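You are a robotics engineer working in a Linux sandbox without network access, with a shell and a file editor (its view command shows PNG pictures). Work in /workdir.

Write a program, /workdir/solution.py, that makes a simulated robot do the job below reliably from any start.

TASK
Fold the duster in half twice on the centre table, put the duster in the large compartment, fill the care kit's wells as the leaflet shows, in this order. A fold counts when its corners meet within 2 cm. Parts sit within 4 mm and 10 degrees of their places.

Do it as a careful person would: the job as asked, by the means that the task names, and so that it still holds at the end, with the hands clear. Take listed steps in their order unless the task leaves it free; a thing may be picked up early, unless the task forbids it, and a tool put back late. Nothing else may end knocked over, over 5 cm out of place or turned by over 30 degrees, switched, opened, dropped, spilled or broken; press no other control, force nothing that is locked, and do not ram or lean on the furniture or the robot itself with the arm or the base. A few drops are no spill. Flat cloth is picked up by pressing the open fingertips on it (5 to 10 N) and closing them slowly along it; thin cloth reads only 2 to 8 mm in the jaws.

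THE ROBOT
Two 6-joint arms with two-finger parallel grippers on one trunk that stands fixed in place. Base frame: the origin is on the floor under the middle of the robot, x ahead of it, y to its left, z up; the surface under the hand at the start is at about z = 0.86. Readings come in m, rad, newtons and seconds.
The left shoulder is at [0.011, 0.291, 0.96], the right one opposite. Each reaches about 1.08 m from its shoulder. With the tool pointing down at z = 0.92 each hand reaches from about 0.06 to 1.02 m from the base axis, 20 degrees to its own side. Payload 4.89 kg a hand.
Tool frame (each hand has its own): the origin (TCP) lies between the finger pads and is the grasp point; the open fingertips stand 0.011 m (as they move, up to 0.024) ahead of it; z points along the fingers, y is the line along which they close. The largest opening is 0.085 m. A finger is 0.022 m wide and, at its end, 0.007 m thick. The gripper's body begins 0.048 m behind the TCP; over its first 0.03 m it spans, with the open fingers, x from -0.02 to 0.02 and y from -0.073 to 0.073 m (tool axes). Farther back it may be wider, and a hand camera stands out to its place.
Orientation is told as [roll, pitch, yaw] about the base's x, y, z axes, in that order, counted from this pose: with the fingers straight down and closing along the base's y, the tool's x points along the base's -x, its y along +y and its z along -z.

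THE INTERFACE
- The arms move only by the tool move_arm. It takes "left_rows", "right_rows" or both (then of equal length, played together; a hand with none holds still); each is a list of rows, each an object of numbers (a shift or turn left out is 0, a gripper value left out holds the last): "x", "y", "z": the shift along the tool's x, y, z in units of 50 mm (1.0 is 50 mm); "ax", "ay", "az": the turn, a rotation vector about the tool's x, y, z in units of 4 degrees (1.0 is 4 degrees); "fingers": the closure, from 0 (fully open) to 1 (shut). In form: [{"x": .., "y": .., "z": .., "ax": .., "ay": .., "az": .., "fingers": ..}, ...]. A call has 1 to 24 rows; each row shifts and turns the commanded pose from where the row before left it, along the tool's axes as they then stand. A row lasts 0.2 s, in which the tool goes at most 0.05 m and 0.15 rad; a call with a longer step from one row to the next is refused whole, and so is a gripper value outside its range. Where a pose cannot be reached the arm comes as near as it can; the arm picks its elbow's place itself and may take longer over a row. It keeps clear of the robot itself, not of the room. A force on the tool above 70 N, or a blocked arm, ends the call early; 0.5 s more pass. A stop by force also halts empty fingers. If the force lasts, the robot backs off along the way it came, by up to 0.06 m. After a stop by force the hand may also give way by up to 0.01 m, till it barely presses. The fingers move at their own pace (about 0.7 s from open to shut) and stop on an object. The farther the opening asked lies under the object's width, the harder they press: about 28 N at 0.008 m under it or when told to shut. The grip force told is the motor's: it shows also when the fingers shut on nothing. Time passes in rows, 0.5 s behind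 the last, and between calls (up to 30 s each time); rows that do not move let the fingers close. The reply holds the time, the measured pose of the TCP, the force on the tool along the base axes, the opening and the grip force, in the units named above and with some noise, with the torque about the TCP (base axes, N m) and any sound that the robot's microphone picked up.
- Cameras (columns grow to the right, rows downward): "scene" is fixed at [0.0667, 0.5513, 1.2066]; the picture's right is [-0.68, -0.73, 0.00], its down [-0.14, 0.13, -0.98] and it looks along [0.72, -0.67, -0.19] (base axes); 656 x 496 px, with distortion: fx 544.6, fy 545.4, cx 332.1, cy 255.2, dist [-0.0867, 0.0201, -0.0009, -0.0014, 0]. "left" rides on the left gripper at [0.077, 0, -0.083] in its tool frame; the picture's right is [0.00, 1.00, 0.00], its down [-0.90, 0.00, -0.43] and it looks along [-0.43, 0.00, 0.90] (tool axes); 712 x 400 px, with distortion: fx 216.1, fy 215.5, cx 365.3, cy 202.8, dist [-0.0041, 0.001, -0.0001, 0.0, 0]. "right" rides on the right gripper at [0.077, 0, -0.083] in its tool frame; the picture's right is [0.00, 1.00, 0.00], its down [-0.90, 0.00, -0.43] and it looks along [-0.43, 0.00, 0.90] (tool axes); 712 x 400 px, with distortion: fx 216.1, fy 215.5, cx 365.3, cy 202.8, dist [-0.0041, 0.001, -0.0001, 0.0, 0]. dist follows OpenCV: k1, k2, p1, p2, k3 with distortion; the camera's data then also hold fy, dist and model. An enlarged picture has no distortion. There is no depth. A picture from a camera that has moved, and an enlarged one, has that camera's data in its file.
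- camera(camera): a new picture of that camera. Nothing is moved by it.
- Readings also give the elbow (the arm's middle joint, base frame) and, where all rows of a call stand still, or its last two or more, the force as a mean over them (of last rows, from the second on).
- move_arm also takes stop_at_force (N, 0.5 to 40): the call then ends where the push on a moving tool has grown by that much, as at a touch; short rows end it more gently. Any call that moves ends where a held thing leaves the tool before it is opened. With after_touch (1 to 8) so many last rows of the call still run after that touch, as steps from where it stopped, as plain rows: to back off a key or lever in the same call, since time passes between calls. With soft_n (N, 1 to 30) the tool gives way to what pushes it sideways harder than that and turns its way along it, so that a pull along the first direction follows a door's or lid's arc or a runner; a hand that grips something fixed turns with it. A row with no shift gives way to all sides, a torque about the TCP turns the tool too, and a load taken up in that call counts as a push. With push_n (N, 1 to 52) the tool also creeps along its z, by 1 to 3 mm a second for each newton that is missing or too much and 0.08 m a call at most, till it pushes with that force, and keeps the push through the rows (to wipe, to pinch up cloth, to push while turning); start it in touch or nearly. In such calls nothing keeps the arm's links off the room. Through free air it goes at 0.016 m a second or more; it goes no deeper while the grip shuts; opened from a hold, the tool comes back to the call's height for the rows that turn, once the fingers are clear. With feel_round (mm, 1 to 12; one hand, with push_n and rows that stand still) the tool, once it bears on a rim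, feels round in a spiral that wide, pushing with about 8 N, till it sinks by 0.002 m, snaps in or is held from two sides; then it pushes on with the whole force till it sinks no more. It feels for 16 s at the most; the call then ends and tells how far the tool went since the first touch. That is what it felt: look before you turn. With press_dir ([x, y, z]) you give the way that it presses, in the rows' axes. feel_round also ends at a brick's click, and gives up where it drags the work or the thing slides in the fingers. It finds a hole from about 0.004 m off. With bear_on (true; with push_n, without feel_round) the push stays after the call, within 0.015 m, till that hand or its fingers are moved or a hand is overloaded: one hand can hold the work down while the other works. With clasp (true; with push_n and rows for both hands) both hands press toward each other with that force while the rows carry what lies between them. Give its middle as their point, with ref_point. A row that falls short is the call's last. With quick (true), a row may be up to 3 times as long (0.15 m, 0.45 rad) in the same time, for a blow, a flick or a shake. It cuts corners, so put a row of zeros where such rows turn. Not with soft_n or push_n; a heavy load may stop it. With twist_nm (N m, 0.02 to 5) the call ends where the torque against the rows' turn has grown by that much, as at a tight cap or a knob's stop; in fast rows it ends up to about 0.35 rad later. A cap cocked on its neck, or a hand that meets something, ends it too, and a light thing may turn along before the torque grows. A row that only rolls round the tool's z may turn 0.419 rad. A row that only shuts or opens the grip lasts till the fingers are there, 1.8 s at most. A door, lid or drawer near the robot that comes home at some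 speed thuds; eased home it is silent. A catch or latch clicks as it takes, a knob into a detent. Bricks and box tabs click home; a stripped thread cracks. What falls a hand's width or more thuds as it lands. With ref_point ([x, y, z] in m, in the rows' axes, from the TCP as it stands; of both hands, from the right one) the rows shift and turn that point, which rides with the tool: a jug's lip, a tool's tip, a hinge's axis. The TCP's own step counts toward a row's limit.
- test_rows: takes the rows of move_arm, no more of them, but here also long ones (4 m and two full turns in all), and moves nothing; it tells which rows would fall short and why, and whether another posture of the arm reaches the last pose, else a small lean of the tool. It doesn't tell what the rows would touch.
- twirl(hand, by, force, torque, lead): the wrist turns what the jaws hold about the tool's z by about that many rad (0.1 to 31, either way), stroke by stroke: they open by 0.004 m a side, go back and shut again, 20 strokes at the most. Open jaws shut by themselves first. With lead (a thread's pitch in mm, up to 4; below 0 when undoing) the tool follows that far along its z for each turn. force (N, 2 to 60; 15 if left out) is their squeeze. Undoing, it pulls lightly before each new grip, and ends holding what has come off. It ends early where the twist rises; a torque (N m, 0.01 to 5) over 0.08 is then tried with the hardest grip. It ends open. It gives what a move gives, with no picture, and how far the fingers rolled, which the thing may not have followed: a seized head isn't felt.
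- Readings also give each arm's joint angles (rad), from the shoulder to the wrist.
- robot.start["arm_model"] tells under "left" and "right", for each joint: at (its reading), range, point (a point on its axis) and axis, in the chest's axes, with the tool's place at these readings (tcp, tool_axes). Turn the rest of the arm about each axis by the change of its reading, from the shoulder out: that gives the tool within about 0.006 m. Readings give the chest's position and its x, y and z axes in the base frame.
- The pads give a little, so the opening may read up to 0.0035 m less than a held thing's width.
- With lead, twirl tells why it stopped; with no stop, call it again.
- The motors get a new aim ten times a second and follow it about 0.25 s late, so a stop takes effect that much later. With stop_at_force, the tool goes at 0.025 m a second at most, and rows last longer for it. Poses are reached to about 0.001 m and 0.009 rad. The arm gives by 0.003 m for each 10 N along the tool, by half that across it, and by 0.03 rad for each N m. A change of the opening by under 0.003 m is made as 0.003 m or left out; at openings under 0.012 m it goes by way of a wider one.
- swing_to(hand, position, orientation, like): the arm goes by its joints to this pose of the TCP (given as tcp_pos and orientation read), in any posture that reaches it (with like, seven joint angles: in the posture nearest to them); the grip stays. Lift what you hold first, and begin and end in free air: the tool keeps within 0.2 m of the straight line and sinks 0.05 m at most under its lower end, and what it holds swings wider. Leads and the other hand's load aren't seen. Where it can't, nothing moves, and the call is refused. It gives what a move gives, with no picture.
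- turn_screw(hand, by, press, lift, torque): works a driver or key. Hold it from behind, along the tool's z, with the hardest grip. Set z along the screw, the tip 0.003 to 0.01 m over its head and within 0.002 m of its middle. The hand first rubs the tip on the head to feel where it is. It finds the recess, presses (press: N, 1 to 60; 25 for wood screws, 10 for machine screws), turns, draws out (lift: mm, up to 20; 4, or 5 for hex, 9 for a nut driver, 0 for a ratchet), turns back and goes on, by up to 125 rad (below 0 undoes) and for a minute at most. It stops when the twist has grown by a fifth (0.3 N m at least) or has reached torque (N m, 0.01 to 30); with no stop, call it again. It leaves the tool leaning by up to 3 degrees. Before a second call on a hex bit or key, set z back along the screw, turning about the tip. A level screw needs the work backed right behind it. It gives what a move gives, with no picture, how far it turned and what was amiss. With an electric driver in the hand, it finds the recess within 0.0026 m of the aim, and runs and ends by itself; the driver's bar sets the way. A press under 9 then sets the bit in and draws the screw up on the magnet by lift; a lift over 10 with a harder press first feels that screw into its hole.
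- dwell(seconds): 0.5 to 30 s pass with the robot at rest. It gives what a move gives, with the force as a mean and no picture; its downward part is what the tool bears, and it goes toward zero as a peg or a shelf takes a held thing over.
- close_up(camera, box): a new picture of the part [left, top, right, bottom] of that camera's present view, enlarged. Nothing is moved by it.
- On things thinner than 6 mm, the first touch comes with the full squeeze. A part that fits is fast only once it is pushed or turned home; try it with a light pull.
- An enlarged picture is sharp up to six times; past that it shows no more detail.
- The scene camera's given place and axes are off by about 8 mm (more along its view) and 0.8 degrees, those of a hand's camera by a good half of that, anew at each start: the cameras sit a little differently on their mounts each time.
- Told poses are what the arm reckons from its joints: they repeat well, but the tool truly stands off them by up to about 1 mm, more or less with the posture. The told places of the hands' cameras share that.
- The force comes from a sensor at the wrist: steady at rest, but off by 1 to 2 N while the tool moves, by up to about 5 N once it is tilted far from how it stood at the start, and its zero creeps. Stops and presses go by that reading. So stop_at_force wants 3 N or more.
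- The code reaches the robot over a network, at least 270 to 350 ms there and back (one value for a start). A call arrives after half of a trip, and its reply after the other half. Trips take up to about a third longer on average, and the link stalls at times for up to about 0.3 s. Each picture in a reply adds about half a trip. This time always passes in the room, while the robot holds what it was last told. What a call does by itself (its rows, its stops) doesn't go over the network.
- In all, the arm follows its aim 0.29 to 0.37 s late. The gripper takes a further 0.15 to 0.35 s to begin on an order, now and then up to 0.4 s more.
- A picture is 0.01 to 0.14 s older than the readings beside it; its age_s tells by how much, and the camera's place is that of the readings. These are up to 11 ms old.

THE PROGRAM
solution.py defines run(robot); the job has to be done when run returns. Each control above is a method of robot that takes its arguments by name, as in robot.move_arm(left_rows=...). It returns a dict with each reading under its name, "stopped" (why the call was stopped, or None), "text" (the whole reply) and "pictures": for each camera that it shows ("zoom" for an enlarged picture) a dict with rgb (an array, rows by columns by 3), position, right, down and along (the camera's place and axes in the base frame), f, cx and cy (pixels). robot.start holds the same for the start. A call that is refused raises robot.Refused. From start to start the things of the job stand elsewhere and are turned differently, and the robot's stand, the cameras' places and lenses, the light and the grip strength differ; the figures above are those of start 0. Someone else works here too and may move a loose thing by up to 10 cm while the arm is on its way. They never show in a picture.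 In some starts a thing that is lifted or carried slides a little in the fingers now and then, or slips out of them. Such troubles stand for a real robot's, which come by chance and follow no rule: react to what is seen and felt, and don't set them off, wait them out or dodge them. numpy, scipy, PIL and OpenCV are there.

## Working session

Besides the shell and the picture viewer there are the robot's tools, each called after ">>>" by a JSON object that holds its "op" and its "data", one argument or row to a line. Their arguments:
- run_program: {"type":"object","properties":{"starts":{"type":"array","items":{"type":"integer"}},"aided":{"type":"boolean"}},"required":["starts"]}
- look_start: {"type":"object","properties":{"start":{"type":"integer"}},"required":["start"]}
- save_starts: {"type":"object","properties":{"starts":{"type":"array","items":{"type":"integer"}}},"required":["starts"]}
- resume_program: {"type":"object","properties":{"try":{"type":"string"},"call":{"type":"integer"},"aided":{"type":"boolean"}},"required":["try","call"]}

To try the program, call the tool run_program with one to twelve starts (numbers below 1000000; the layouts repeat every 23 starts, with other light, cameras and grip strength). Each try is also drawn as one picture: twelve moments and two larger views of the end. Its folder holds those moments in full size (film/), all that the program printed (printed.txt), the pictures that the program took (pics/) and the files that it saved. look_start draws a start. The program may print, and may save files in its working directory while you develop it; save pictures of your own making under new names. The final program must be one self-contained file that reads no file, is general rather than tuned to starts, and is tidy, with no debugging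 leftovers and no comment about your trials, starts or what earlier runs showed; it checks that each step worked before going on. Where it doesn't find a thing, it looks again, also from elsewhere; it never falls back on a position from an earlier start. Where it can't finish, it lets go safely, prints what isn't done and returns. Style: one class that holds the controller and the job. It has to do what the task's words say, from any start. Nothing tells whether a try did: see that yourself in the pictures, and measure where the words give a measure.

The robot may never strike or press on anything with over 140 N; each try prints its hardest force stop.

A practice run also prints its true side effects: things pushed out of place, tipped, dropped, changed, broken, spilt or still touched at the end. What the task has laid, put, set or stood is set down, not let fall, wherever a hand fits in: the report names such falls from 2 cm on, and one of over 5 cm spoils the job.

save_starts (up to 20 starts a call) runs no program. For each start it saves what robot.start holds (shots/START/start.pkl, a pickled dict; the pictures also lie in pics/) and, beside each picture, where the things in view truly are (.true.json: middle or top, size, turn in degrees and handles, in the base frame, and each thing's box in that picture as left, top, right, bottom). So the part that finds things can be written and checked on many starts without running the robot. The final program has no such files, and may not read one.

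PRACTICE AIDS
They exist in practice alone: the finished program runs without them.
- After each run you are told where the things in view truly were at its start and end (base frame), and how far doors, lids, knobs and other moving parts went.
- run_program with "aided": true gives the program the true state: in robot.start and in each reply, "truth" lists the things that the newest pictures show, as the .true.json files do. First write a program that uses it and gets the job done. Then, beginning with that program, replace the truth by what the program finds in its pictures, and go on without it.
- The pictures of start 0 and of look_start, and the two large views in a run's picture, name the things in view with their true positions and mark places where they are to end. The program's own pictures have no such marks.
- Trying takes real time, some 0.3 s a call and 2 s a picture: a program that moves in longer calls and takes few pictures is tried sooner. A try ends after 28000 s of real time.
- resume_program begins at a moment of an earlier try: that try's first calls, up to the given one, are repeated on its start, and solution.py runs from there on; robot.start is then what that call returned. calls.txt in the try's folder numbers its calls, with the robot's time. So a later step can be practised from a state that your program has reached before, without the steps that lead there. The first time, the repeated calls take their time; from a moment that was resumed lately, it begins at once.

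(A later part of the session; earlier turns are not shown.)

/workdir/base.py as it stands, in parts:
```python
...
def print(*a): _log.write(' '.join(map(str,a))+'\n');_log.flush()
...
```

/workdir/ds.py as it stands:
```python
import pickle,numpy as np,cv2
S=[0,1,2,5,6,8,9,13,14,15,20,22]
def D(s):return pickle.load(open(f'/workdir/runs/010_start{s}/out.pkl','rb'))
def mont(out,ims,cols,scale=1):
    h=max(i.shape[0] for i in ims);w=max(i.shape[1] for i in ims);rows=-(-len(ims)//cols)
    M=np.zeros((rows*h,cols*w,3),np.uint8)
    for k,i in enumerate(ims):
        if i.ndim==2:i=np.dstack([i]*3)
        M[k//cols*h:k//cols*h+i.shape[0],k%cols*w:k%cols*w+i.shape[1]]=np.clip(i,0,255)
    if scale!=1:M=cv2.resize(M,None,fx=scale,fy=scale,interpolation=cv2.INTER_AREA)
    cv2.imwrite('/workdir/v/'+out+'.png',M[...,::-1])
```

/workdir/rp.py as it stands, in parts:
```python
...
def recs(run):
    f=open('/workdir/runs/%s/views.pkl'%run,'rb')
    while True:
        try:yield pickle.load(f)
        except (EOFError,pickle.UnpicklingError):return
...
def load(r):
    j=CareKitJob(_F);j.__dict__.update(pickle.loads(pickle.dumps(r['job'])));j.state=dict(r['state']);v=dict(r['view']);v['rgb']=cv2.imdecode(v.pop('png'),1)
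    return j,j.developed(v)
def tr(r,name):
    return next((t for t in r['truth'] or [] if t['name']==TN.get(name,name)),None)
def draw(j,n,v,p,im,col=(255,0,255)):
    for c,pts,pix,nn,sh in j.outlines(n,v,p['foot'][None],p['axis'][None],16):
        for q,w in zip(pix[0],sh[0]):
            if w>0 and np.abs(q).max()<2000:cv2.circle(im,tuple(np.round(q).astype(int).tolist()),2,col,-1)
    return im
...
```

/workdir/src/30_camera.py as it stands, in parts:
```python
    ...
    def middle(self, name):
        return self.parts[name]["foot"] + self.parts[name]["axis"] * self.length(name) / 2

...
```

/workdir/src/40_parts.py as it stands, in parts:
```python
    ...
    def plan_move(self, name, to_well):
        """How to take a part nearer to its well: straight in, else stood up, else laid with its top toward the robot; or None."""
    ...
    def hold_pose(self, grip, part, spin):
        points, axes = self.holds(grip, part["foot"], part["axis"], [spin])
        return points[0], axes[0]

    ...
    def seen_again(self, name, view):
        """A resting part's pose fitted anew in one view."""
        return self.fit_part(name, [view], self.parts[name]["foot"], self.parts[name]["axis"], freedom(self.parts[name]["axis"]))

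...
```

```bash
cd /workdir; sed -n 1,290p src/50_duster.py
```

```text
    # ---- seeing the duster ----

    def find_work_area(self):
        """Finds the bare table to the left of the board: from the table's edge, and up to the green tape dispenser."""
        near, far, _, left = self.board
        view = self.look("left", placed(self.bench, vec(near + 0.08, left + 0.25, TABLE)), 0.5, vec(0.26, 0.42, 0))
        cells = grid((near - 0.14, far + 0.1, left + 0.03, left + 0.7), 0.002, TABLE)
        pixels = project(view, placed(self.bench, cells))
        rise = np.median(np.diff(sample(view["tones"][..., 1], pixels[:70, :200]), axis=0), 1)
        edge = cells[np.argmax(rise) + 1, 0, 0] if rise.max() > 0.03 else near - 0.045
        green = ndimage.binary_opening(sample(likeness(view, "green"), pixels) > 0.5, iterations=4) & (cells[..., 1] > left + 0.25)
        x, y, _ = cells[green].min(0) if green.any() else cells[-1, -1]
        self.fixtures["dispenser"] = [box_on(self.bench, (x - 0.005, x + 0.5, y - 0.005, y + 0.5), TABLE, TABLE + 0.21)]
        self.fixtures["beside the dispenser"] = [box_on(self.bench, (edge, x + 0.5, y + 0.15, y + 0.5), TABLE, TABLE + 0.3)]
        self.zone = edge, far + 0.09, left, min(y, left + 0.5)

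    def adjust_left_camera(self):
        """Finds, with the case's wells, how the left hand's camera is mounted."""
        views = [self.look("left", self.plate_middle(), distance, vec(0.11, 0.07, 0), turn(yaw * UP) @ TOOL_DOWN)
                 for yaw, distance in ((-1.9, 0.27), (-0.6, 0.33), (0.9, 0.27))]
        self.fit_mount("left", views, 0.001)
        self.balance(self.developed(self.picture("left")))

    def measure_edge(self):
        """Measures the table's near edge from close by and from over the table, where its front face does not show."""
        view = self.look("left", self.on_table(0.07, 0.17, 0), 0.3, vec(0.11, 0.18, 0))
        cells = grid((self.zone[0] - 0.025, self.zone[0] + 0.025, self.zone[2] + 0.02, self.zone[2] + 0.33), 0.0005, TABLE)
        tones = sample(view["tones"], project(view, placed(self.bench, cells)))
        step = ndimage.gaussian_filter1d(np.median(np.linalg.norm(tones[4:] - tones[:-4], axis=-1), 1), 2)
        self.zone = cells[2 + np.argmax(step), 0, 0], *self.zone[1:]
        self.fixtures["table"] = [box_on(self.bench, (self.zone[0], 1.0, -2.0, 2.0), 0.0, TABLE)]

    def on_table(self, ahead, aside, up):
        """A place told from the work area's near right corner."""
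        return placed(self.bench, vec(self.zone[0] + ahead, self.zone[2] + aside, TABLE + up))

    def off_corner(self, points):
        """How far places lie from the work area's near right corner: ahead, aside and up."""
        return in_frame(self.bench, points) - vec(self.zone[0], self.zone[2], TABLE)

    def duster_in(self, view, area, height=TABLE + 0.003):
        """The duster's outline within an area of the board's frame: its border, its corners and its size."""
        cells = placed(self.bench, grid(area, 0.001, height))
        pixels = project(view, cells)
        shown = sample(self.unhidden(view), pixels) > 0.99
        colours, raw = sample(view["colours"], pixels), sample(view["rgb"], pixels)
        colours[inside(in_frame(self.case, cells), CASE_AREA, 0.012) & (colours[..., 0] - colours[..., 2] < 0.55)] = 1.0
        clipped = np.mean((raw[..., 0] > 251) & (raw[..., 2] < 130))
        mask = cloth_mask(colours, clipped, shown) if shown.mean() > 0.1 else None
        if mask is None or mask.sum() < 1500:
            return None
        border = cells[0, 0] + 0.001 * border_of(mask) @ turn(self.bench[2] * UP).T
        shade = np.log(cv2.GaussianBlur(colours[..., 1], (0, 0), 1.5) + 0.1)
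        ripple = np.abs(shade - cv2.GaussianBlur(shade * mask, (0, 0), 8) / (cv2.GaussianBlur(1.0 * mask, (0, 0), 8) + 1e-6))
        depth, hidden = ndimage.distance_transform_edt(mask), ~ndimage.binary_erosion(shown, iterations=3)
        corners = corners_of(border)
        for corner in corners:
            apart = np.linalg.norm(cells - corner["point"], axis=-1)
            rough = np.percentile(np.append(ripple[(depth > 5) & (apart < 0.045)], 0), 95)
            corner["mark"] = corner["square"] * np.exp(-(rough / 0.12) ** 2) * (apart[hidden].min() > 0.006)
        return {"border": border, "corners": corners, "area": mask.sum() * 1e-6, "whole": np.sum(mask & hidden) < 100,
                "inner": cells[depth > min(25, 0.7 * depth.max())], "mask": mask, "colours": colours, "cells": cells}

    def see_duster(self):
        """Looks at the work area from above, and farther round if the duster is not there."""
        near, far, right, left = self.zone
        for aside in (0.0, -0.25, 0.2):
            area = near - 0.05, far + 0.3 * abs(aside), right - 0.04 + aside, left + aside
            pose = self.viewpoint("left", self.on_table(0.15, 0.2 + aside, 0), 0.49, alone=True)
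            self.travel({"right": self.rest_pose("right"), "left": pose}, FULL_OPENING)
            self.call("dwell", seconds=0.5)
            duster = self.duster_in(self.close_up("left", placed(self.bench, grid(area, 0.01, TABLE))), area)
            if duster:
                return {**duster, "whole": duster["whole"] and aside == 0}
        raise Trouble("the duster was not found")

    def edge_holds(self, duster):
        """Pairs of places to pinch on one hem, at a corner and as far from it as the hem can be followed.

        A tuck falls out where it hangs crosswise, so hems along which the duster is at its longest are worth most.
        """
        border, holds = duster["border"], []
        for corner, way in itertools.product(duster["corners"] if duster["area"] > 0.33 * DUSTER ** 2 else [], (-1, 1)):
            count, end = straight_run(border, corner["index"], way), None
            for other in duster["corners"]:
                steps = way * (other["index"] - corner["index"]) % len(border)
                apart = np.linalg.norm(other["point"] - corner["point"])
                if other["mark"] > 0.3 and 0.9 * DUSTER < 0.001 * steps < 1.1 * DUSTER and 0.75 * DUSTER < apart < 1.06 * DUSTER:
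                    count, end = steps, other
            if count > 115 and corner["mark"] > 0.1:
                hem = stretch_of(border, corner["index"], corner["index"] + way * count)
                along = unit(hem[-1] - hem[0])
                first = corner["point"] + BESIDE * corner["sides"][way] + WITHIN * corner["sides"][-way]
                last = (end["point"] + BESIDE * end["sides"][-way] + WITHIN * end["sides"][way] if end
                        else hem[-20 - count // 18] + WITHIN * way * np.cross(UP, along))
                extent = np.ptp(border @ along) + 0.02 * abs(along @ heading(self.bench[2]))
                worth = 0.001 * count * (corner["mark"] + (end["mark"] if end else 0.0)) ** 0.5 * np.clip(extent / DUSTER, 0.88, 1) ** 6
                holds.append({"points": np.array([first, last]), "slack": False, "length": DUSTER - WITHIN - 0.015, "worth": worth})
        return holds

    @staticmethod
    def tip_holds(duster):
        """Pairs of places to pinch: at a tip of the outline, and beside another tip that lies far from it.

        Held askew like this, the duster's free corners do not come to lie on each other.
        """
        border, holds = duster["border"], []
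        for (tip, other), way in itertools.product(itertools.permutations(duster["corners"], 2), (-1, 1)):
            index = other["index"] + 85 * way
            middle, along, wavy = line_through(stretch_of(border, index - 15, index + 15))
            points = np.array([tip["point"] + 0.024 * tip["inward"], middle + 0.012 * np.cross(UP, along)])
            span = min(np.linalg.norm(tip["point"] - other["point"]), 0.25, np.linalg.norm(points[1] - points[0]) + 0.08)
            holds.append({"points": points, "slack": True, "length": 0.27,
                          "worth": 0.15 * span * (1 + 0.4 * tip["mark"] + 0.2 * other["mark"] - min(100 * wavy, 0.3))})
        return holds

    def flaw_allowed(self):
        """How far a side's corners may be from square; the longer the duster has been spread in vain, the farther."""
        return 0.016 if self.folds else 0.0085 + 0.0003 * self.spreads

    def side_to_hold(self, duster):
        """The ends, from right to left, of the side to take the duster by; None if it does not lie fit for that.

        One layer wrinkles if it is turned far, so there it has to be the near side. Its far part need not be flat.
        """
        box = rectangle_round(duster["border"])
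        sides = np.stack([box, np.roll(box, 1, 0)], 1)
        if self.folds:
            sizes = np.sort(np.linalg.norm(sides[:2, 1] - sides[:2, 0], axis=1))
            log("sizes", sizes * 1000)
            fit = np.abs(sizes - vec(DUSTER / 2, DUSTER / self.folds) - SPRING).max() < MISFIT
            length, play, least = DUSTER / 2 + SPRING, 0.014, -0.3
        else:
            fit, length, play, least = duster["area"] > 0.66 * DUSTER ** 2, DUSTER, 0.012, 0.93
        left = heading(self.bench[2] + np.pi / 2 - 0.3 * (self.folds == 1))
        for ends in sorted(sides, key=lambda ends: -unit(ends[1] - ends[0]) @ left):
            ends, flaw = measured_side(duster["border"], ends)
            side = ends[1] - ends[0]
            if fit and unit(side) @ left > least:
                log("side", self.folds, flaw * 1000, (length - np.linalg.norm(side)) * 1000, self.side_err(ends))
                if flaw < self.flaw_allowed() and abs(np.linalg.norm(side) - length) < play:
                    return ends
        return None

    def trailing_side(self, ahead):
        """The ends of the side that trails so far from the table's edge, each seen from the hand on its side, and its flaw."""
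        aside = self.off_corner(self.tips())[:, 1] + vec(-INSET, INSET)
        ends, borders = np.array([self.on_table(ahead, y, 0.003) for y in aside]), []
        for hand, end in zip(HANDS, ends):
            x, y, _ = in_frame(self.bench, end)
            area = x - 0.07, x + 0.095, y - 0.085 + 0.01 * SIDE[hand], y + 0.085 + 0.01 * SIDE[hand]
            patch = self.duster_in(self.close_up(hand, placed(self.bench, grid(area, 0.005, TABLE))), area)
            if patch is None:
                return ends, np.inf
            borders.append(patch["border"][inside(in_frame(self.bench, patch["border"]), area, -0.004)])
        return measured_side(np.vstack(borders), ends)

    def lies_stowed(self):
        """Whether the duster is seen lying in the compartment, still folded."""
        self.rest("left")
        middle = placed(self.case, vec(0, (COMPARTMENT_AREA[2] + COMPARTMENT_AREA[3]) / 2, CASE_FLOOR))
        view = self.look("right", middle, 0.36, vec(0.15, 0.15, 0))
        x, y, _ = in_frame(self.bench, middle)
        duster = self.duster_in(view, widened((x, x, y, y), 0.15), CASE_FLOOR + 0.008)
        if duster is None:
            return False
        box = rectangle_round(duster["border"])
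        sizes = np.linalg.norm(box[1:3] - box[:2], axis=1)
        log("stowed sizes", sizes * 1000, duster["area"] / DUSTER ** 2)
        return (np.abs(sizes - DUSTER / 2 - SPRING).max() < MISFIT
                and inside(in_frame(self.case, duster["border"]), COMPARTMENT_AREA, 0.005).all())

    # ---- planning for two hands on the duster ----

    def leant_options(self, hand, tip, wanted, grip):
        """Poses near wanted axes that put the fingertips at a place, their balls, and the cost of those in reach and clear.

        For a pinch they lean only about their closing direction, so that both touch, and the corners that touch are aimed.
        """
        if grip == "shut":
            (axes, lean), twist = self.leanings(wanted), 0.0
        else:
            leans, twists, pivot = ((np.arange(-14, 15) * 0.05, np.arange(-2, 3) * 0.3, wanted[:, 1]) if grip == "pinch"
                                    else (np.arange(-1, 5) * 0.07, np.arange(-2, 3) * 0.1, np.cross(UP, unit(at_height(wanted[:, 2], 0)))))
            lean, twist = np.reshape(np.meshgrid(leans, twists), (2, -1))
            axes = turn(np.outer(twist, UP)) @ turn(np.outer(lean, pivot)) @ wanted
        opening = PINCH_OPENING * (grip == "pinch")
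        points = tip - tip_ahead(opening) * axes[..., 2]
        if grip == "pinch":
            points += 0.009 * np.clip(6 * axes[:, 2, :1], -1, 1) * axes[..., 0]
        if grip != "clamp":
            points[:, 2] = tip[2] - (axes[:, 2] @ self.finger_balls(opening)[:, :3].T).min(1)
        centres, radii = self.balls(hand, points, axes, opening, fingers=False)
        good = self.reachable(hand, points, axes) & ((self.distance(centres) - radii).min(-1) > 0.01)
        if grip == "clamp":
            good &= self.reachable(hand, points - 0.02 * heading(self.bench[2]), axes)
        return {"points": points, "axes": axes, "centres": centres.astype(np.float32), "radii": radii.astype(np.float32),
                "cost": np.where(good, lean ** 2 + twist ** 2, np.inf)}

    def both(self, tips, lean, facing, grip="shut", before=None, limit=1.5):
        """The best poses for the hands at two tips, leant about their line and with the cameras along it, and the cost.

        Poses that point like those before are preferred.
        """
        line = unit(at_height(tips[1] - tips[0], 0))
        options = [self.leant_options(hand, tip, turn(-lean * line) @ tool_axes(-UP, np.cross(way * line, UP)), grip)
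                   for hand, tip, way in zip(HANDS, tips, facing)]
        cost = np.add.outer(*[option["cost"] + (0.3 * np.sum((option["axes"][..., 2] - before[hand][1][:, 2]) ** 2, -1) if before else 0)
                              for hand, option in zip(HANDS, options)])
        order = np.argsort(cost, axis=None)[:np.sum(cost < limit)]
        for chunk in filter(len, np.split(order, range(10, len(order), 200))):
            pairs = np.unravel_index(chunk, cost.shape)
            apart = self.gap_between(*[(option["centres"][picks], option["radii"]) for option, picks in zip(options, pairs)]) > 0.016
            if apart.any():
                best = tuple(picks[np.argmax(apart)] for picks in pairs)
                return {hand: (option["points"][pick], option["axes"][pick]) for hand, option, pick in zip(HANDS, options, best)}, cost[best]
        return None, np.inf

    def course_cost(self, stations, facing, grip, limit):
        """The cost of gripping at the first station and going through the others without a wrist unwinding."""
        total, before = 0.0, None
        for index, (tips, lean) in enumerate(stations):
            weight = 1 / (len(stations) - 1) if index else 3.0
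            poses, cost = self.both(tips, lean, facing, "shut" if index else grip, limit=min((limit - total) / weight, 1.4 if index else 1.0))
            total += weight * cost
            if poses is None:
                return np.inf
            rolls = vec(*[self.skeleton(hand, poses[hand][0][None], poses[hand][1][None])["roll"][0] for hand in HANDS])
            if index and np.abs(rolls - before).max() > np.pi:
                return np.inf
            before = rolls
        return total

    def best_course(self, points, courses, grip):
        """Shares two places to grip out to the hands, and picks the cameras' facing and one of the courses; None if none will do.

        A course has a cost, and a way that gives its stations (the fingertips and their lean) for the span between them.
        """
        best, span = None, np.linalg.norm(points[1] - points[0])
        grips = [(points, 0.0), (points[::-1], 0.0)] if grip == "pinch" else [(points, CLAMP_LEAN)]
        for (shared, lean), (extra, way) in itertools.product(grips, courses):
            stations = way(span)
            extra += 0.1 * (1 - unit(shared[1] - shared[0]) @ unit(np.diff(stations[-1][0], axis=0)[0]))
            for facing in ((1, -1), (-1, -1), (1, 1), (-1, 1))[::1 if span > 0.17 else -1]:
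                limit = best["cost"] if best else np.inf
                cost = extra + self.course_cost([(shared, lean), *stations], facing, grip, limit - extra)
                if cost < limit:
                    best = {"cost": cost, "poses": self.both(shared, lean, facing, grip)[0], "way": way, "facing": facing}
        return best

    def over_the_edge(self, length):
        """The way that lays down what hangs so far from the fingertips: down beyond the table's edge and in over it.

        The edge sweeps the hem backward, so that it cannot tuck under.
        """
        def way(span):
            aside = np.clip((self.zone[3] - self.zone[2] - span) / 2, 0.045, MARGIN + INSET)
            return [(np.array([self.on_table(ahead, y, up) for y in (aside, aside + span)]), 0.0)
                    for ahead, up in ((-0.045, length + 0.05), (-0.045, 0.025 + 0.25 * length), (0.05, 0.04),
                                      (length + 0.01, 0.028), (length + 0.03, 0.013))]
        return way

    def stowing_courses(self):
        """Ways to bring the hanging duster over the compartment and lay it down there, best with the hands backing."""
        near, far, right, left = COMPARTMENT_AREA
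        for angle, side, aside in itertools.product(np.radians([90, 0, 180]), (-1, 1), (0.0, 0.012)):
            line = heading(angle)
            away = side * np.cross(line, UP)
            middle = vec((near + far) / 2 - aside * abs(line[0]), (right + left) / 2 + aside * abs(line[1]), CASE_FLOOR)

            def way(span, middle=middle, away=away, line=line, side=side):
                path = [(middle + vec(-0.04, 0.22, STOW_PATH[0][1]), 0.0)] + [(middle + s * away + h * UP, lean) for s, h, lean in STOW_PATH]
                return [(placed(self.case, point + np.outer([-0.5, 0.5], span * line)), -side * lean) for point, lean in path]
            yield 10 * aside + 0.3 * (side > 0), way

    # ---- handling the duster ----

    def tips(self):
        return np.array([point + tip_ahead(0) * axes[:, 2] for point, axes in map(self.pose, HANDS)])

    def span(self):
        return np.linalg.norm(np.diff(self.tips(), axis=0))

    def holding(self):
        """The hands that have cloth between their shut fingers."""
        return [hand for hand in HANDS if 0.0014 < self.width(hand) < 0.02 and self.state[hand + "_grip_force"] > 1]

    def lead(self, plan, stations, step):
        """Takes the hands that hold the duster through stations; their line turns without shrinking."""
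```

```bash
cd /workdir; sed -n 291,570p src/50_duster.py; cat lg.py sv.py rp.py
```

```text
        ways, now = [self.aim], self.tips()
        for tips, lean in stations:
            first, last = now[1] - now[0], tips[1] - tips[0]
            angle = np.arctan2(np.cross(first, last)[2], first @ last)
            count = int(max(abs(angle) / 0.25, np.linalg.norm(tips - now, axis=1).max() / 0.07)) + 1
            for share in np.arange(1, count + 1) / count:
                line = (1 - share) * turn(share * angle * UP) @ first + share * turn((share - 1) * angle * UP) @ last
                middle = (1 - share) * now.mean(0) + share * tips.mean(0)
                poses = self.both(middle + np.outer([-0.5, 0.5], line), lean, plan["facing"], before=ways[-1])[0]
                ways += [poses] if poses else []
            now = tips
        if poses is None:
            raise Trouble("the hands cannot take the duster there")
        stop = self.move(ways[1:], step, 0.0)
        if stop or len(self.holding()) < 2:
            raise Trouble("the duster slipped, or the arms were stopped")

    def lift(self, plan, height):
        self.lead(plan, [(at_height(self.tips().T, [TABLE + height] * 2).T, 0.0)], 0.025)

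    def pinch(self, poses):
        """Presses the open fingertips on the cloth, closes them slowly and lifts a little."""
        self.travel({hand: self.within_reach(hand, point + 0.06 * UP, axes) for hand, (point, axes) in poses.items()}, PINCH_OPENING)
        if self.move([{hand: (point - back * axes[:, 2], axes) for hand, (point, axes) in poses.items()} for back in (0.025, 0.008)], 0.02):
            raise Trouble("the fingers did not get down to the duster")
        self.stay(poses, 5, push_n=7)
        if self.stay(poses, 7, np.linspace(PINCH_OPENING, 0, 8)[1:], push_n=7):
            self.stay(poses, 3, 0.0)
        self.shift(poses, 0.02 * UP, step=0.007, opening=0.0)
        self.note("pinched")

    def release(self, hands):
        self.stay(hands, 4, np.linspace(0.012, 0.03, 4))
        self.move([{hand: self.within_reach(hand, self.aim[hand][0] + 0.07 * UP, self.aim[hand][1]) for hand in hands}], 0.02)

    @staticmethod
    def jaws(poses, opening, by=0.0):
        """Poses for an opening that leave the lower fingertip where it is in the given shut poses, or so far from there."""
        return {hand: (point + by + (tip_ahead(0) - tip_ahead(opening)) * axes[:, 2] + np.sign(axes[2, 1]) * opening / 2 * axes[:, 1], axes)
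                for hand, (point, axes) in poses.items()}

    def clamp(self, ends, courses):
        """Takes the side that juts over the table's edge by its faces: a finger rises under each end and the other shuts on it.

        Returns the plan for going on, or None if a hand has missed.
        """
        aside = self.off_corner(ends)[:, 1] + vec(INSET, -INSET)
        plan = self.best_course(np.array([self.on_table(-0.004, y, 0.002) for y in aside]), courses, "clamp")
        if plan is None:
            raise Trouble("the hands cannot take the duster at the table's edge")
        log("CLAMP", plan["cost"], plan["facing"], vec(*[np.arccos(-plan["poses"][h][1][2, 2]) for h in HANDS]))
        back, down = -0.03 * heading(self.bench[2]), -0.026 * UP
        self.travel(self.jaws(plan["poses"], CLAMP_OPENING, back - down), CLAMP_OPENING)
        if self.move([self.jaws(plan["poses"], CLAMP_OPENING, by) for by in (back + down, down, 0.0)], 0.008):
            raise Trouble("the fingers did not get under the duster")
        self.note("under")
        openings = np.append(np.linspace(CLAMP_OPENING, 0, 8)[1:], [0.0, 0.0])
        rows = [self.jaws(plan["poses"], opening) for opening in openings]
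        self.play({hand: tuple(map(np.array, zip(*[row[hand] for row in rows]))) for hand in HANDS}, openings)
        self.note("clamped")
        if len(self.holding()) == 2:
            return plan
        self.unclamp(HANDS)
        return None

    def unclamp(self, hands):
        """Lifts the upper fingers off the cloth and draws the lower ones out from under it."""
        poses = {hand: self.aim[hand] for hand in hands}
        self.move([self.jaws(poses, opening) for opening in (0.007, 0.014, 0.014, 0.014)], opening=0.014)
        drawn = {hand: (point - 0.035 * axes[:, 2], axes) for hand, (point, axes) in self.aim.items() if hand in hands}
        self.move([drawn], 0.006)
        self.move([{hand: self.within_reach(hand, point + 0.04 * UP, axes) for hand, (point, axes) in drawn.items()}], 0.02)

    def let_down(self):
        """Draws the hands back. If they still hold the duster, one of them lays it in the work area first."""
        self.aim = {hand: self.pose(hand) for hand in HANDS}
        keeper = self.holding()[-1:]
        for hand in HANDS:
            if hand not in keeper:
                self.unclamp([hand])
                self.rest(hand)
        for hand in keeper:
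            axes = tool_axes(-UP, self.aim[hand][1][:, 1])
            rise = self.within_reach(hand, at_height(self.aim[hand][0], TABLE + 0.36), axes)
            self.move([{hand: self.within_reach(hand, at_height(rise[0], max(self.aim[hand][0][2], TABLE + 0.1)), axes)}], 0.03)
            self.travel({hand: self.within_reach(hand, self.on_table(0.08, 0.17, 0.36), axes)}, step=0.03)
            self.move([{hand: self.within_reach(hand, self.on_table(0.28, 0.17, 0.05), axes)}], 0.025)
            self.release([hand])

    def fetch(self, duster):
        """Pinches the duster with one hand, wherever it lies, and lays it in the work area."""
        self.rest(*HANDS)
        places = duster["inner"][self.off_corner(duster["inner"])[:, 0] > 0.025]
        for place in self.dice.permutation(places)[:20]:
            tip = at_height(place, self.support(place) + 0.006)
            for hand, angle in itertools.product(HANDS[::-1], np.arange(4) * np.pi / 2):
                option = self.leant_options(hand, tip, turn(angle * UP) @ TOOL_DOWN, "pinch")
                best = np.argmin(option["cost"])
                if option["cost"][best] < 0.3 and self.distance(tip + 0.02 * UP) > 0.025:
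                    log("FETCH", hand, self.off_corner(tip))
                    self.pinch({hand: (option["points"][best], option["axes"][best])})
                    return self.let_down()
        raise Trouble("the duster lies out of the hands' reach")

    def tauten(self):
        """Draws the left hand away from the right till the cloth between them is straight; returns their distance."""
        tips, span = self.tips(), self.span()
        if span < 0.34 and self.shift(["left"], (0.345 - span) * unit(tips[1] - tips[0]), step=0.004, stop_at_force=3):
            return self.span() - 0.012
        return self.span()

    def spread(self, duster):
        """Lifts the duster by the best hold that the hands can take and that has not failed, and drags it out over the table.

        Every so often its hems are passed over, as they may be creases that would stay in.
        """
        holds, options = self.tip_holds(duster) + (self.edge_holds(duster) if self.spreads % 7 else []), []
        self.spreads += 1
        for hold in sorted(holds, key=lambda hold: -hold["worth"]):
            if options and hold["worth"] < max(option[0] for option in options):
                break
            tried = any(np.linalg.norm(hold["points"] - point, axis=1).min() < 0.015 for point in self.failed)
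            if not tried and self.off_corner(hold["points"]).min(0)[:2].min() > 0.015:
                plan = self.best_course(hold["points"], [(0.0, self.over_the_edge(hold["length"]))], "pinch")
                options += [(hold["worth"] / (1 + 0.4 * plan["cost"]), hold, plan)] if plan else []
        if not options:
            self.failed = []
            return self.fetch(duster)
        _, hold, plan = max(options, key=lambda option: option[0])
        log("SPREAD", "tips" if hold["slack"] else "edge", False, hold["worth"], plan["cost"], plan["facing"], self.cloth_err(hold["points"]), self.off_corner(hold["points"])[:, :2] * 1000)
        self.failed += list(hold["points"])
        self.pinch(plan["poses"])
        self.lift(plan, 0.2)
        self.lead(plan, plan["way"](self.span())[:1], 0.03)
        self.lead(plan, plan["way"](self.tauten() if hold["slack"] else self.span())[1:], 0.018)
        self.release(HANDS)
        self.failed = []

    def slide(self, duster, ends, ahead):
        """Presses the left hand's open fingertips on the flat duster, and turns and shifts a side to lie so far from the edge."""
        along = unit(ends[1] - ends[0])
        inward = np.cross(along, UP)
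        angle = -np.arctan2(*in_frame(vec(0, 0, self.bench[2]), inward)[1::-1])
        spot, line = (ends.mean(0) + DUSTER / 2 * inward, inward) if self.folds == 1 else (ends.mean(0) + 0.07 * inward, along)
        shares = np.linspace(0, 1, int(abs(angle) / 0.06) + 2)
        border, start = self.off_corner(duster["border"]), self.off_corner(spot)
        reach = np.array([((border - start) @ turn(share * angle * UP).T).min(0) for share in shares])
        goal = vec(ahead, MARGIN, 0) - turn(angle * UP) @ (self.off_corner(ends[0]) - start)
        near = max(border[:, 0].min(), 0.005) if abs(angle) > 0.3 else border[:, 0].min()
        corners = np.column_stack([0 * shares + near, np.interp(shares, [0, 1], [border[:, 1].min(), goal[1] + reach[-1, 1]]), 0 * shares])
        points = np.array([self.on_table(x, y, 0.009 + tip_ahead(FULL_OPENING)) for x, y, _ in (start, *(corners - reach), goal)])
        turns = turn(np.outer(np.concatenate([[0], shares, [1]]), angle * UP))
        axes = min((turns @ tool_axes(-UP, way * line) for way in (1, -1)),
                   key=lambda axes: np.abs(np.unwrap(self.skeleton("left", points, axes)["roll"])).max())
        if not self.reachable("left", points, axes).all() or self.clearance("left", points + 0.01 * UP, axes, FULL_OPENING).min() < 0.005:
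            raise Trouble("the hand cannot slide the duster from there")
        log("SLIDE", self.folds, angle, (goal - start)[:2] * 1000)
        self.travel({"left": (points[0] + 0.035 * UP, axes[0])}, FULL_OPENING)
        self.move([{"left": (points[0], axes[0])}], 0.02)
        self.stay(["left"], 5, push_n=6)
        points[:, 2] = self.aim["left"][0][2]
        self.move([{"left": pose} for pose in zip(points[1:], axes[1:])], 0.01, push_n=6)
        self.shift(["left"], 0.04 * UP, step=0.02)

    def bring_over_edge(self, duster, ends):
        """Slides the duster till a side juts over the table's edge; returns that side's ends, or None if they are not there yet.

        What juts out may droop and then seems shorter, so the slide has to start from a side that lies on the table.
        """
        if self.off_corner(ends)[:, 0].min() < -0.006:
            return self.slide(duster, ends, 0.025)
        self.slide(duster, ends, -OVERHANG - SLIDE_LAG)
        wanted = np.array([self.on_table(-OVERHANG, MARGIN + aside, 0.003) for aside in (0, np.linalg.norm(ends[1] - ends[0]))])
        seen, flaw = measured_side(self.see_duster()["border"], wanted)
        self.note("SLID")
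        ahead, aside, _ = self.off_corner(seen).T
        log("juts", flaw * 1000, ahead * 1000, aside * 1000)
        if flaw > 0.02 or np.abs(seen - wanted).max() > 0.018 or ahead.min() > 0.007 - OVERHANG:
            return None
        return np.array([self.on_table(x, y, 0.003) for x, y in zip(np.minimum(ahead, 0.002 - OVERHANG), aside)])

    def fold(self, ends):
        """Clamps a side, drags the duster out behind it, and brings it back onto the trailing side; tells whether it did."""
        flaps = -0.004 - self.off_corner(ends)[:, 0] + LANDING
        length = DUSTER - flaps.mean()
        plan = self.clamp(ends, [(0.0, self.over_the_edge(length))])
        if plan is None:
            return False
        span = self.span() - 0.001
        stations = plan["way"](span)
        self.lift(plan, 0.17)
        self.lead(plan, stations[:1], 0.03)
        self.lead(plan, stations[1:-1], 0.018)
        self.note("out")
        upper = DUSTER / 2 - flaps.mean()
        self.lead(plan, [(stations[-2][0] - back * upper * heading(self.bench[2]) + (up * upper - 0.028) * UP, 0.0)
                         for back, up in ((0.4, 0.62), (0.95, 0.95))], 0.018)
        trailing, flaw = self.trailing_side(0.02)
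        short = np.linalg.norm(ends[1] - ends[0]) - np.linalg.norm(trailing[1] - trailing[0])
        ahead = self.off_corner(trailing)[:, 0]
        self.note("apex")
        log("trailing", flaw * 1000, short * 1000, ahead * 1000, self.side_err(trailing))
        if flaw > self.flaw_allowed() or abs(short) > 0.016 or np.abs(ahead - 0.018).max() > 0.023 or ahead.mean() > 0.028:
            self.lead(plan, stations[-2:], 0.018)
            self.release(HANDS)
            return False
        along = unit(trailing[1] - trailing[0])
        inward = np.cross(along, UP)
        landing = at_height(trailing.mean(0), TABLE) + np.outer([-0.5, 0.5], span * along) + np.outer(flaps, inward)
        arc = [(0.57, 0.8, 0.3), (0.38, 0.63, 0.5), (0.16, 0.34, 0.7), (0.0, 0.06, 0.8)]
        self.lead(plan, [(landing + upper * (back * inward + up * UP), lean) for back, up, lean in arc], 0.012)
        self.note("down")
        self.unclamp(HANDS)
        self.note("free")
        log("FOLDED")
        return True

    def stow(self, ends):
        """Clamps the folded duster's open side and lays the duster in the compartment; tells whether the hands had it."""
        self.rest("left")
        self.look_for_case()
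        plan = self.clamp(ends, list(self.stowing_courses()))
        if plan is None:
            return False
        stations = plan["way"](self.span() - 0.001)
        log("STOW", unit(at_height(stations[-1][0][0] - stations[1][0][0], 0)), stations[-1][1])
        self.lift(plan, 0.1)
        self.lead(plan, stations[:2], 0.025)
        self.note("hang")
        self.lead(plan, stations[2:], 0.012)
        self.note("down")
        log("leans", vec(*[np.arccos(-self.aim[h][1][2, 2]) for h in HANDS]))
        self.unclamp(HANDS)
        self.note("STOWED")
        return True

    def clear_work_area(self):
        """Stands the parts that are on the duster's side of the board, or in the case, somewhere else."""
        for name in list(PARTS) * 5:
            if name in self.parts and name not in self.seated:
                middle = self.middle(name)
                if in_frame(self.bench, middle)[1] > self.board[3] - 0.065 or inside(in_frame(self.case, middle), CASE_AREA):
                    self.move_part(name, False)

    def fold_and_stow(self):
        """Spreads the duster out, folds it twice and stows it, each step after a new look. What goes wrong is begun anew."""
        tries = 0
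        for _ in range(20):
            try:
                duster = self.see_duster()
                self.note("SEEN %d %.2f" % (self.folds, duster["area"] / DUSTER ** 2))
                ends = self.side_to_hold(duster) if duster["whole"] and tries < 4 else None
                tries += 1
                if ends is None:
                    self.folds = tries = 0
                    (self.spread if duster["whole"] else self.fetch)(duster)
                    continue
                ends = self.bring_over_edge(duster, ends)
                if ends is not None and self.folds < 2 and self.fold(ends):
                    self.folds += 1
                    self.spreads = tries = 0
                elif ends is not None and self.folds == 2 and self.stow(ends):
                    self.stowings += 1
                    self.stowed = self.lies_stowed()
                    if self.stowed or self.stowings == 3:
                        self.lining = LINING
                        return
                    self.folds = 0
            except Trouble as trouble:
                log("TROUBLE", trouble)
                self.let_down()
        raise Trouble("the duster would not lie right")
# lg.py RUN from to [skip-regex]: log excerpt
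import sys,re
a,b=float(sys.argv[2]),float(sys.argv[3]);skip=sys.argv[4] if len(sys.argv)>4 else 'xxxx'
for l in open('runs/%s/log.txt'%sys.argv[1]):
    w=l.split()
    if w and w[0].isdigit() and a<=int(w[0])<=b and not re.match(skip,w[1]):print(re.sub(r"\{'deep.*",'',l.strip().replace(', ',','))[:190])
# sv.py RUN first last [cols scale]: see_duster views with outline -> v/a.png
from rp import *
ims=[];a,b=float(sys.argv[2]),float(sys.argv[3])
L=[l.split() for l in open('runs/%s/log.txt'%sys.argv[1])]
for r in recs(sys.argv[1]):
    if 'see_duster' in r['by'] and a<=r['t']<=b:
        j,v=load(r);near,far,right,left=j.zone;d=j.duster_in(v,(near-.05,far-.07,right-.04,left-.04))
        if d is None:continue
        nx=next((w for w in L if len(w)>2 and w[1] in('SPREAD','SLIDE','CLAMP','FETCH') and int(w[0])>=r['t']-1),['','',''])
        im=paint(j,d,tr(r,'duster')['own_corners']);cv2.line(im,(0,50),(20,50),(255,255,255),2)
        ims.append(text(im,'%d %s %s'%(r['t'],nx[1][:3],nx[2])))
mont('a',ims,int(sys.argv[4]) if sys.argv[4:] else 6,float(sys.argv[5]) if sys.argv[5:] else .6)
# replay of dumped views
import sys,time,pickle,glob
sys.path.insert(0,'/workdir')
def log(*a):pass
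exec(''.join(open(f).read() for f in sorted(glob.glob('/workdir/src/[0-8]*.py'))))
from ds import mont
import fake
TN=dict(zip(PARTS,['fret oil bottle','polish bottle','guitar slide','dusting brush','lube stick','bridge pin tube','wax pot','pick tin']))
CareKitJob.err=CareKitJob.note=CareKitJob.cloth_err=lambda *a:''
def recs(run):
    f=open('/workdir/runs/%s/views.pkl'%run,'rb')
    while True:
        try:yield pickle.load(f)
        except (EOFError,pickle.UnpicklingError):return
_F=fake.Fake(0)
def load(r):
    j=CareKitJob(_F);j.__dict__.update(pickle.loads(pickle.dumps(r['job'])));j.state=dict(r['state']);v=dict(r['view']);v['rgb']=cv2.imdecode(v.pop('png'),1)
    return j,j.developed(v)
def tr(r,name):
    return next((t for t in r['truth'] or [] if t['name']==TN.get(name,name)),None)
def draw(j,n,v,p,im,col=(255,0,255)):
    for c,pts,pix,nn,sh in j.outlines(n,v,p['foot'][None],p['axis'][None],16):
        for q,w in zip(pix[0],sh[0]):
            if w>0 and np.abs(q).max()<2000:cv2.circle(im,tuple(np.round(q).astype(int).tolist()),2,col,-1)
    return im
def text(im,s):cv2.putText(im,s,(4,20),0,0.7,(255,255,0),2);return im

def paint(j,d,truth=None,hold=None):
    c=d['cells'];im=np.clip(d['colours']*170,0,255).astype(np.uint8).copy();o=c[0,0];R=turn(j.bench[2]*UP)
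    px=lambda p:tuple(np.round(((vec(*p)-o)@R)[1::-1]*1000).astype(int).tolist())
    for p in d['border'][::3]:cv2.circle(im,px(p),0,(0,0,255),-1)
    for k in d['corners']:
        cv2.circle(im,px(k['point']),4,(0,0,0),1);cv2.putText(im,'%d'%(k['mark']*100),np.add(px(k['point']),(5,-5)).tolist(),0,0.55,(0,0,0),2)
    for i,p in enumerate(truth or []):cv2.drawMarker(im,px(p),(0,160,0),0,12,2)
    if hold is not None:cv2.line(im,px(hold['points'][0]),px(hold['points'][1]),(255,0,255) if hold['inward'] is None else (0,120,255),2)
    return im
```

```bash
cd /workdir; python3 lg.py 028_start47 0 130 'side|sizes' | head -40; echo ...; python3 lg.py 028_start47 441 1300 'sits|sight|lower|inhand' | cut -c1-150 | head -70
```

```text
5 spot 0.69 [0.868,-0.17,0.0]
31 mount right [0.964,0.966,0.964] [1.4,6.3,-6.0,-6.9,-2.2,-9.8] [879.2,-168.9,0.9]
58 mount left [0.949,0.951,0.949] [-3.1,5.3,-1.4,-7.6,7.9,-6.9] [878.4,-170.7,4.8]
82 search polish 3 [0.0,0.74] err [0.6,1.2,0.6] tilt 0/0
82 search pin tube 3 [0.0,0.815] err [0.8,0.9,0.2] tilt 0/1
82 search pick tin 3 [0.0,0.796] err [0.6,0.2,-2.2] tilt 22/19
82 search brush 3 [0.0,0.549] err [0.9,0.8,-4.1] tilt 0/1
82 search fret oil 3 [0.0,0.637] err [-0.2,-0.5,4.0] tilt 90/88
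82 search slide 3 [0.0,0.449] err [0.6,-0.5,1.6] tilt 0/3
82 search lube stick 3 [0.0,0.801] err [-0.2,0.2,-1.3] tilt 90/92
82 search wax pot 3 [0.0,0.737] err [0.4,0.9,2.5] tilt 90/92
104 search slide 6 [0.0,0.44] err [0.5,-0.4,1.8] tilt 0/3
124 search slide 10 [0.0,0.578] err [0.2,1.0,1.3] tilt 0/0
...
441 STOWED 0.26 (151,-236,16) (156,-229,27) (150,-231,20) (153,-233,19) | tips (169,-227,104) (175,-97,106) w [14.5,13.9] 0/0
449 stowed sizes [149.0,150.0] 0.248
453 spot 0.756 [0.878,-0.17,0.0]
474 search polish 5 [0.0,0.742] err [0.1,1.2,1.1] tilt 0/0
474 search pin tube 5 [0.0,0.804] err [0.3,0.9,0.5] tilt 0/1
474 search pick tin 5 [0.0,0.802] err [0.6,0.3,-2.2] tilt 22/20
474 search brush 5 [0.0,0.54] err [0.7,0.7,-4.1] tilt 0/1
474 search fret oil 5 [0.0,0.825] err [0.8,-0.6,1.5] tilt 90/91
474 search slide 5 [0.0,0.459] err [0.6,-0.5,1.6] tilt 0/3
474 search lube stick 5 [0.0,0.803] err [-0.3,0.3,-1.0] tilt 90/92
474 search wax pot 5 [0.0,0.743] err [0.6,-0.5,-0.4] tilt 90/98
504 inspected pick tin 0.802 0.789 err [0.9,0.7,-0.5] tilt 22/20
510 approach fret oil False 0.6 lean 0.908 True 0.729 0.002 err [0.3,-0.0,0.0] tilt 90/90
552 approach fret oil True 0.444 lean 0.175 True 0.709 0.002 err [0.8,0.6,0.0] tilt 0/0
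592 approach polish True 0.708 lean 0.175 True 0.59 0.002 err [1.4,2.2,0.0] tilt 0/0
627 approach slide True 0.161 lean 0.0 True 0.471 0.003 err [1.6,1.6,0.0] tilt 0/0
661 STOP stopped in row 3 (right hand): it sank and bears again,or is held from two sides; the commanded pose is now the measured one [] [(0.771,-0.02
661 feel [1.003,-0.14,0.0]
672 approach brush True 0.196 lean 0.0 True 0.618 0.002 err [2.3,1.3,-0.3] tilt 0/0
714 approach lube stick False 0.54 lean 0.785 True 0.915 0.003 err [3.1,1.0,-0.0] tilt 90/90
719 TROUBLE the fingers met something above the lube stick
727 spot 0.718 [0.876,-0.17,0.0]
748 search pin tube 5 [0.0,0.777] err [0.3,0.7,0.8] tilt 0/1
748 search pick tin 5 [0.0,0.784] err [0.6,-0.1,-2.5] tilt 22/20
748 search lube stick 5 [0.0,0.794] err [-0.1,0.3,-1.1] tilt 90/92
748 search wax pot 5 [0.0,0.717] err [0.8,-0.8,-0.7] tilt 90/98
769 inspected pick tin 0.784 0.773 err [0.9,0.6,-0.7] tilt 22/21
774 approach lube stick False 0.54 lean 0.785 True 0.922 0.003 err [3.4,1.2,-0.0] tilt 90/90
780 TROUBLE the fingers met something above the lube stick
788 spot 0.719 [0.876,-0.17,0.0]
810 search pin tube 5 [0.0,0.802] err [0.3,0.7,1.0] tilt 0/1
810 search pick tin 5 [0.0,0.798] err [0.7,0.0,-2.1] tilt 22/20
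810 search lube stick 5 [0.0,0.82] err [-0.2,0.2,-0.9] tilt 90/92
810 search wax pot 5 [0.0,0.731] err [0.7,-0.6,-0.3] tilt 90/97
832 inspected pick tin 0.798 0.773 err [0.7,0.7,-0.6] tilt 22/21
837 approach lube stick False 0.54 lean 0.785 True 0.901 0.003 err [3.5,1.0,-0.0] tilt 90/90
843 TROUBLE the fingers met something above the lube stick
851 spot 0.718 [0.876,-0.17,0.0]
874 search pin tube 5 [0.0,0.809] err [0.3,0.8,0.6] tilt 0/1
874 search pick tin 5 [0.0,0.807] err [0.6,-0.1,-2.6] tilt 22/20
874 search lube stick 5 [0.0,0.807] err [-0.2,0.6,-0.5] tilt 90/92
874 search wax pot 5 [0.0,0.734] err [0.6,-0.6,-0.4] tilt 90/98
895 inspected pick tin 0.807 0.784 err [0.8,0.7,-0.7] tilt 22/20
900 approach lube stick False 0.54 lean 0.785 True 0.904 0.003 err [3.3,1.3,-0.0] tilt 90/90
906 TROUBLE the fingers met something above the lube stick
914 spot 0.72 [0.876,-0.17,0.0]
936 search pin tube 5 [0.0,0.8] err [0.3,0.8,0.4] tilt 0/0
936 search pick tin 5 [0.0,0.828] err [0.5,-0.2,-2.8] tilt 22/20
936 search lube stick 5 [0.0,0.784] err [-0.0,0.6,-0.5] tilt 90/91
936 search wax pot 5 [0.0,0.727] err [0.7,-1.0,-1.1] tilt 90/97
958 inspected pick tin 0.828 0.789 err [0.7,0.7,-0.8] tilt 22/20
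964 approach lube stick False 0.54 lean 0.785 True 0.901 0.003 err [3.3,1.2,-0.0] tilt 90/90
969 TROUBLE the fingers met something above the lube stick
977 spot 0.715 [0.876,-0.17,0.0]
1000 search pin tube 5 [0.0,0.793] err [0.3,0.9,0.4] tilt 0/0
1000 search pick tin 5 [0.0,0.787] err [0.5,-0.1,-2.7] tilt 22/20
1000 search lube stick 5 [0.0,0.799] err [-0.3,0.4,-1.3] tilt 90/92
1000 search wax pot 5 [0.0,0.721] err [0.6,-0.9,-1.0] tilt 90/98
1021 inspected pick tin 0.787 0.797 err [0.7,0.7,-0.8] tilt 22/21
1026 approach pin tube True 0.182 lean 0.0 True 0.789 0.001 err [1.2,1.1,-0.0] tilt 0/0
1064 approach wax pot False 0.428 lean 0.785 True 0.986 0.0 err [0.7,-0.3,0.0] tilt 90/90
1102 approach wax pot True 0.462 lean 0.0 True 0.579 0.001 err [0.9,1.0,-0.0] tilt 0/0
1139 approach pick tin True 1.12 lean 0.0 True 0.737 0.002 err [2.3,0.9,-0.8] tilt 22/21
1180 spot 0.728 [0.876,-0.17,0.0]
1204 search lube stick 5 [0.0,0.791] err [-0.1,0.3,-1.0] tilt 90/92
1210 FINISHED 7
1210 END 0.26 (151,-236,16) (156,-229,27) (150,-231,20) (153,-233,19) | tips (-200,-412,287) (-201,307,286) w [85.2,13.9] 0/0
```

```bash
cd /workdir; ls runs/028_start47 | head; grep -n -E '^\s*[0-9]+' runs/028_start47/calls.txt | awk '{print}' | sed -n 1,3p | cut -c1-300; awk '$0 ~ / 71[0-9]\.| 72[0-2]\./' runs/028_start47/calls.txt | cut -c1-260
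```

```text
calls.txt
film
film.png
log.txt
pics
printed.txt
solution.py
views.pkl
1:1 1.9 s move_arm
2:2 4.0 s move_arm
3:3 5.4 s dwell
331 710.1 s move_arm
332 710.4 s close_up
333 713.6 s move_arm
334 714.0 s camera
335 714.5 s close_up
336 716.5 s move_arm
337 719.2 s move_arm
338 721.2 s move_arm
```

```bash
cd /workdir; cat > tmp/a.py <<'E'
from rp import *
ims=[]
for r in recs('028_start47'):
    if 'approach' in r['by'] and 705<r['t']<720:
        j,v=load(r);n='lube stick'
        t=tr(r,n);print(r['t'],r['by'],t and (t['centre'],t.get('turn')),np.round(v['tool'][0],4),np.round(v['tool'][1],2).tolist(), j.parts[n]['foot'],j.parts[n]['axis'], j.zone, j.bench,j.board)
        p=j.seen_again(n,v);im=draw(j,n,v,p,v['rgb'].copy());ims.append(im)
        pl=j.plan_move(n,True);print(pl);print(j.hold_pose(pl['grip'],p,pl['spin']))
        for k in j.parts:print(k,np.round(j.middle(k),3))
mont('a',ims,2,1)
E
PYTHONPATH=.:$PYTHONPATH python3 tmp/a.py
```

```text
713.6 ['approach', 'move_part', 'fill_wells'] ([0.662, -0.124, 0.869], None) [ 0.6375 -0.1247  0.9187] [[-0.71, -0.04, 0.7], [-0.03, 1.0, 0.03], [-0.7, -0.0, -0.71]] [ 0.68515704 -0.12268936  0.86899989] [-9.99121965e-01 -4.18962779e-02  3.35781482e-07] (np.float64(-0.22799999999999965), np.float64(0.20600000000000024), np.float64(0.22200000000000034), np.float64(0.6860000000000007)) [ 0.87917435 -0.16885647  0.00093633] (np.float64(-0.17999999999999974), np.float64(0.11600000000000024), np.float64(-0.22199999999999967), np.float64(0.22200000000000034))
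{'cost': np.float64(0.5401711008319149), 'grip': (np.float64(0.2291018366025517), np.float64(0.7853981633974483), array([-0.02687006,  0.        ,  0.04044149]), array([ 0.70710678,  0.        , -0.70710678])), 'spin': np.float64(3.141592653589793), 'at_well': False, 'foot': array([ 0.72313134, -0.12300256,  0.87      ]), 'axis': array([0., 0., 1.]), 'end_spin': np.float64(2.617993877991494)}
(array([ 0.64071228, -0.12418469,  0.87859624]), array([[-7.06389753e-01, -4.50368089e-02,  7.06388846e-01],
       [-3.18458534e-02,  9.98985328e-01,  3.18458125e-02],
       [-7.07106327e-01,  1.22464683e-16, -7.07107235e-01]]))
pin tube [ 0.739 -0.254  0.895]
pick tin [ 0.682 -0.343  0.881]
lube stick [ 0.662 -0.124  0.869]
wax pot [ 0.749 -0.421  0.875]
fret oil [ 0.951 -0.301  0.916]
polish [ 0.952 -0.245  0.925]
slide [ 0.903 -0.301  0.904]
brush [ 0.904 -0.245  0.911]
713.6 ['approach', 'move_part', 'fill_wells'] ([0.662, -0.124, 0.869], None) [ 0.6375 -0.1247  0.9187] [[-0.71, -0.04, 0.7], [-0.03, 1.0, 0.03], [-0.7, -0.0, -0.71]] [ 0.68515704 -0.12268936  0.86899989] [-9.99121965e-01 -4.18962779e-02  3.35781482e-07] (np.float64(-0.22799999999999965), np.float64(0.20600000000000024), np.float64(0.22200000000000034), np.float64(0.6860000000000007)) [ 0.87917435 -0.16885647  0.00093633] (np.float64(-0.17999999999999974), np.float64(0.11600000000000024), np.float64(-0.22199999999999967), np.float64(0.22200000000000034))
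{'cost': np.float64(0.5401711008319149), 'grip': (np.float64(0.2291018366025517), np.float64(0.7853981633974483), array([-0.02687006,  0.        ,  0.04044149]), array([ 0.70710678,  0.        , -0.70710678])), 'spin': np.float64(3.141592653589793), 'at_well': False, 'foot': array([ 0.72313134, -0.12300256,  0.87      ]), 'axis': array([0., 0., 1.]), 'end_spin': np.float64(2.617993877991494)}
(array([ 0.64056675, -0.12396855,  0.87859633]), array([[-7.06517460e-01, -4.08334981e-02,  7.06516599e-01],
       [-2.88736610e-02,  9.99165965e-01,  2.88736258e-02],
       [-7.07106350e-01, -3.21624528e-16, -7.07107212e-01]]))
pin tube [ 0.739 -0.254  0.895]
pick tin [ 0.682 -0.343  0.881]
lube stick [ 0.662 -0.124  0.869]
wax pot [ 0.749 -0.421  0.875]
fret oil [ 0.951 -0.301  0.916]
polish [ 0.952 -0.245  0.925]
slide [ 0.903 -0.301  0.904]
brush [ 0.904 -0.245  0.911]
```

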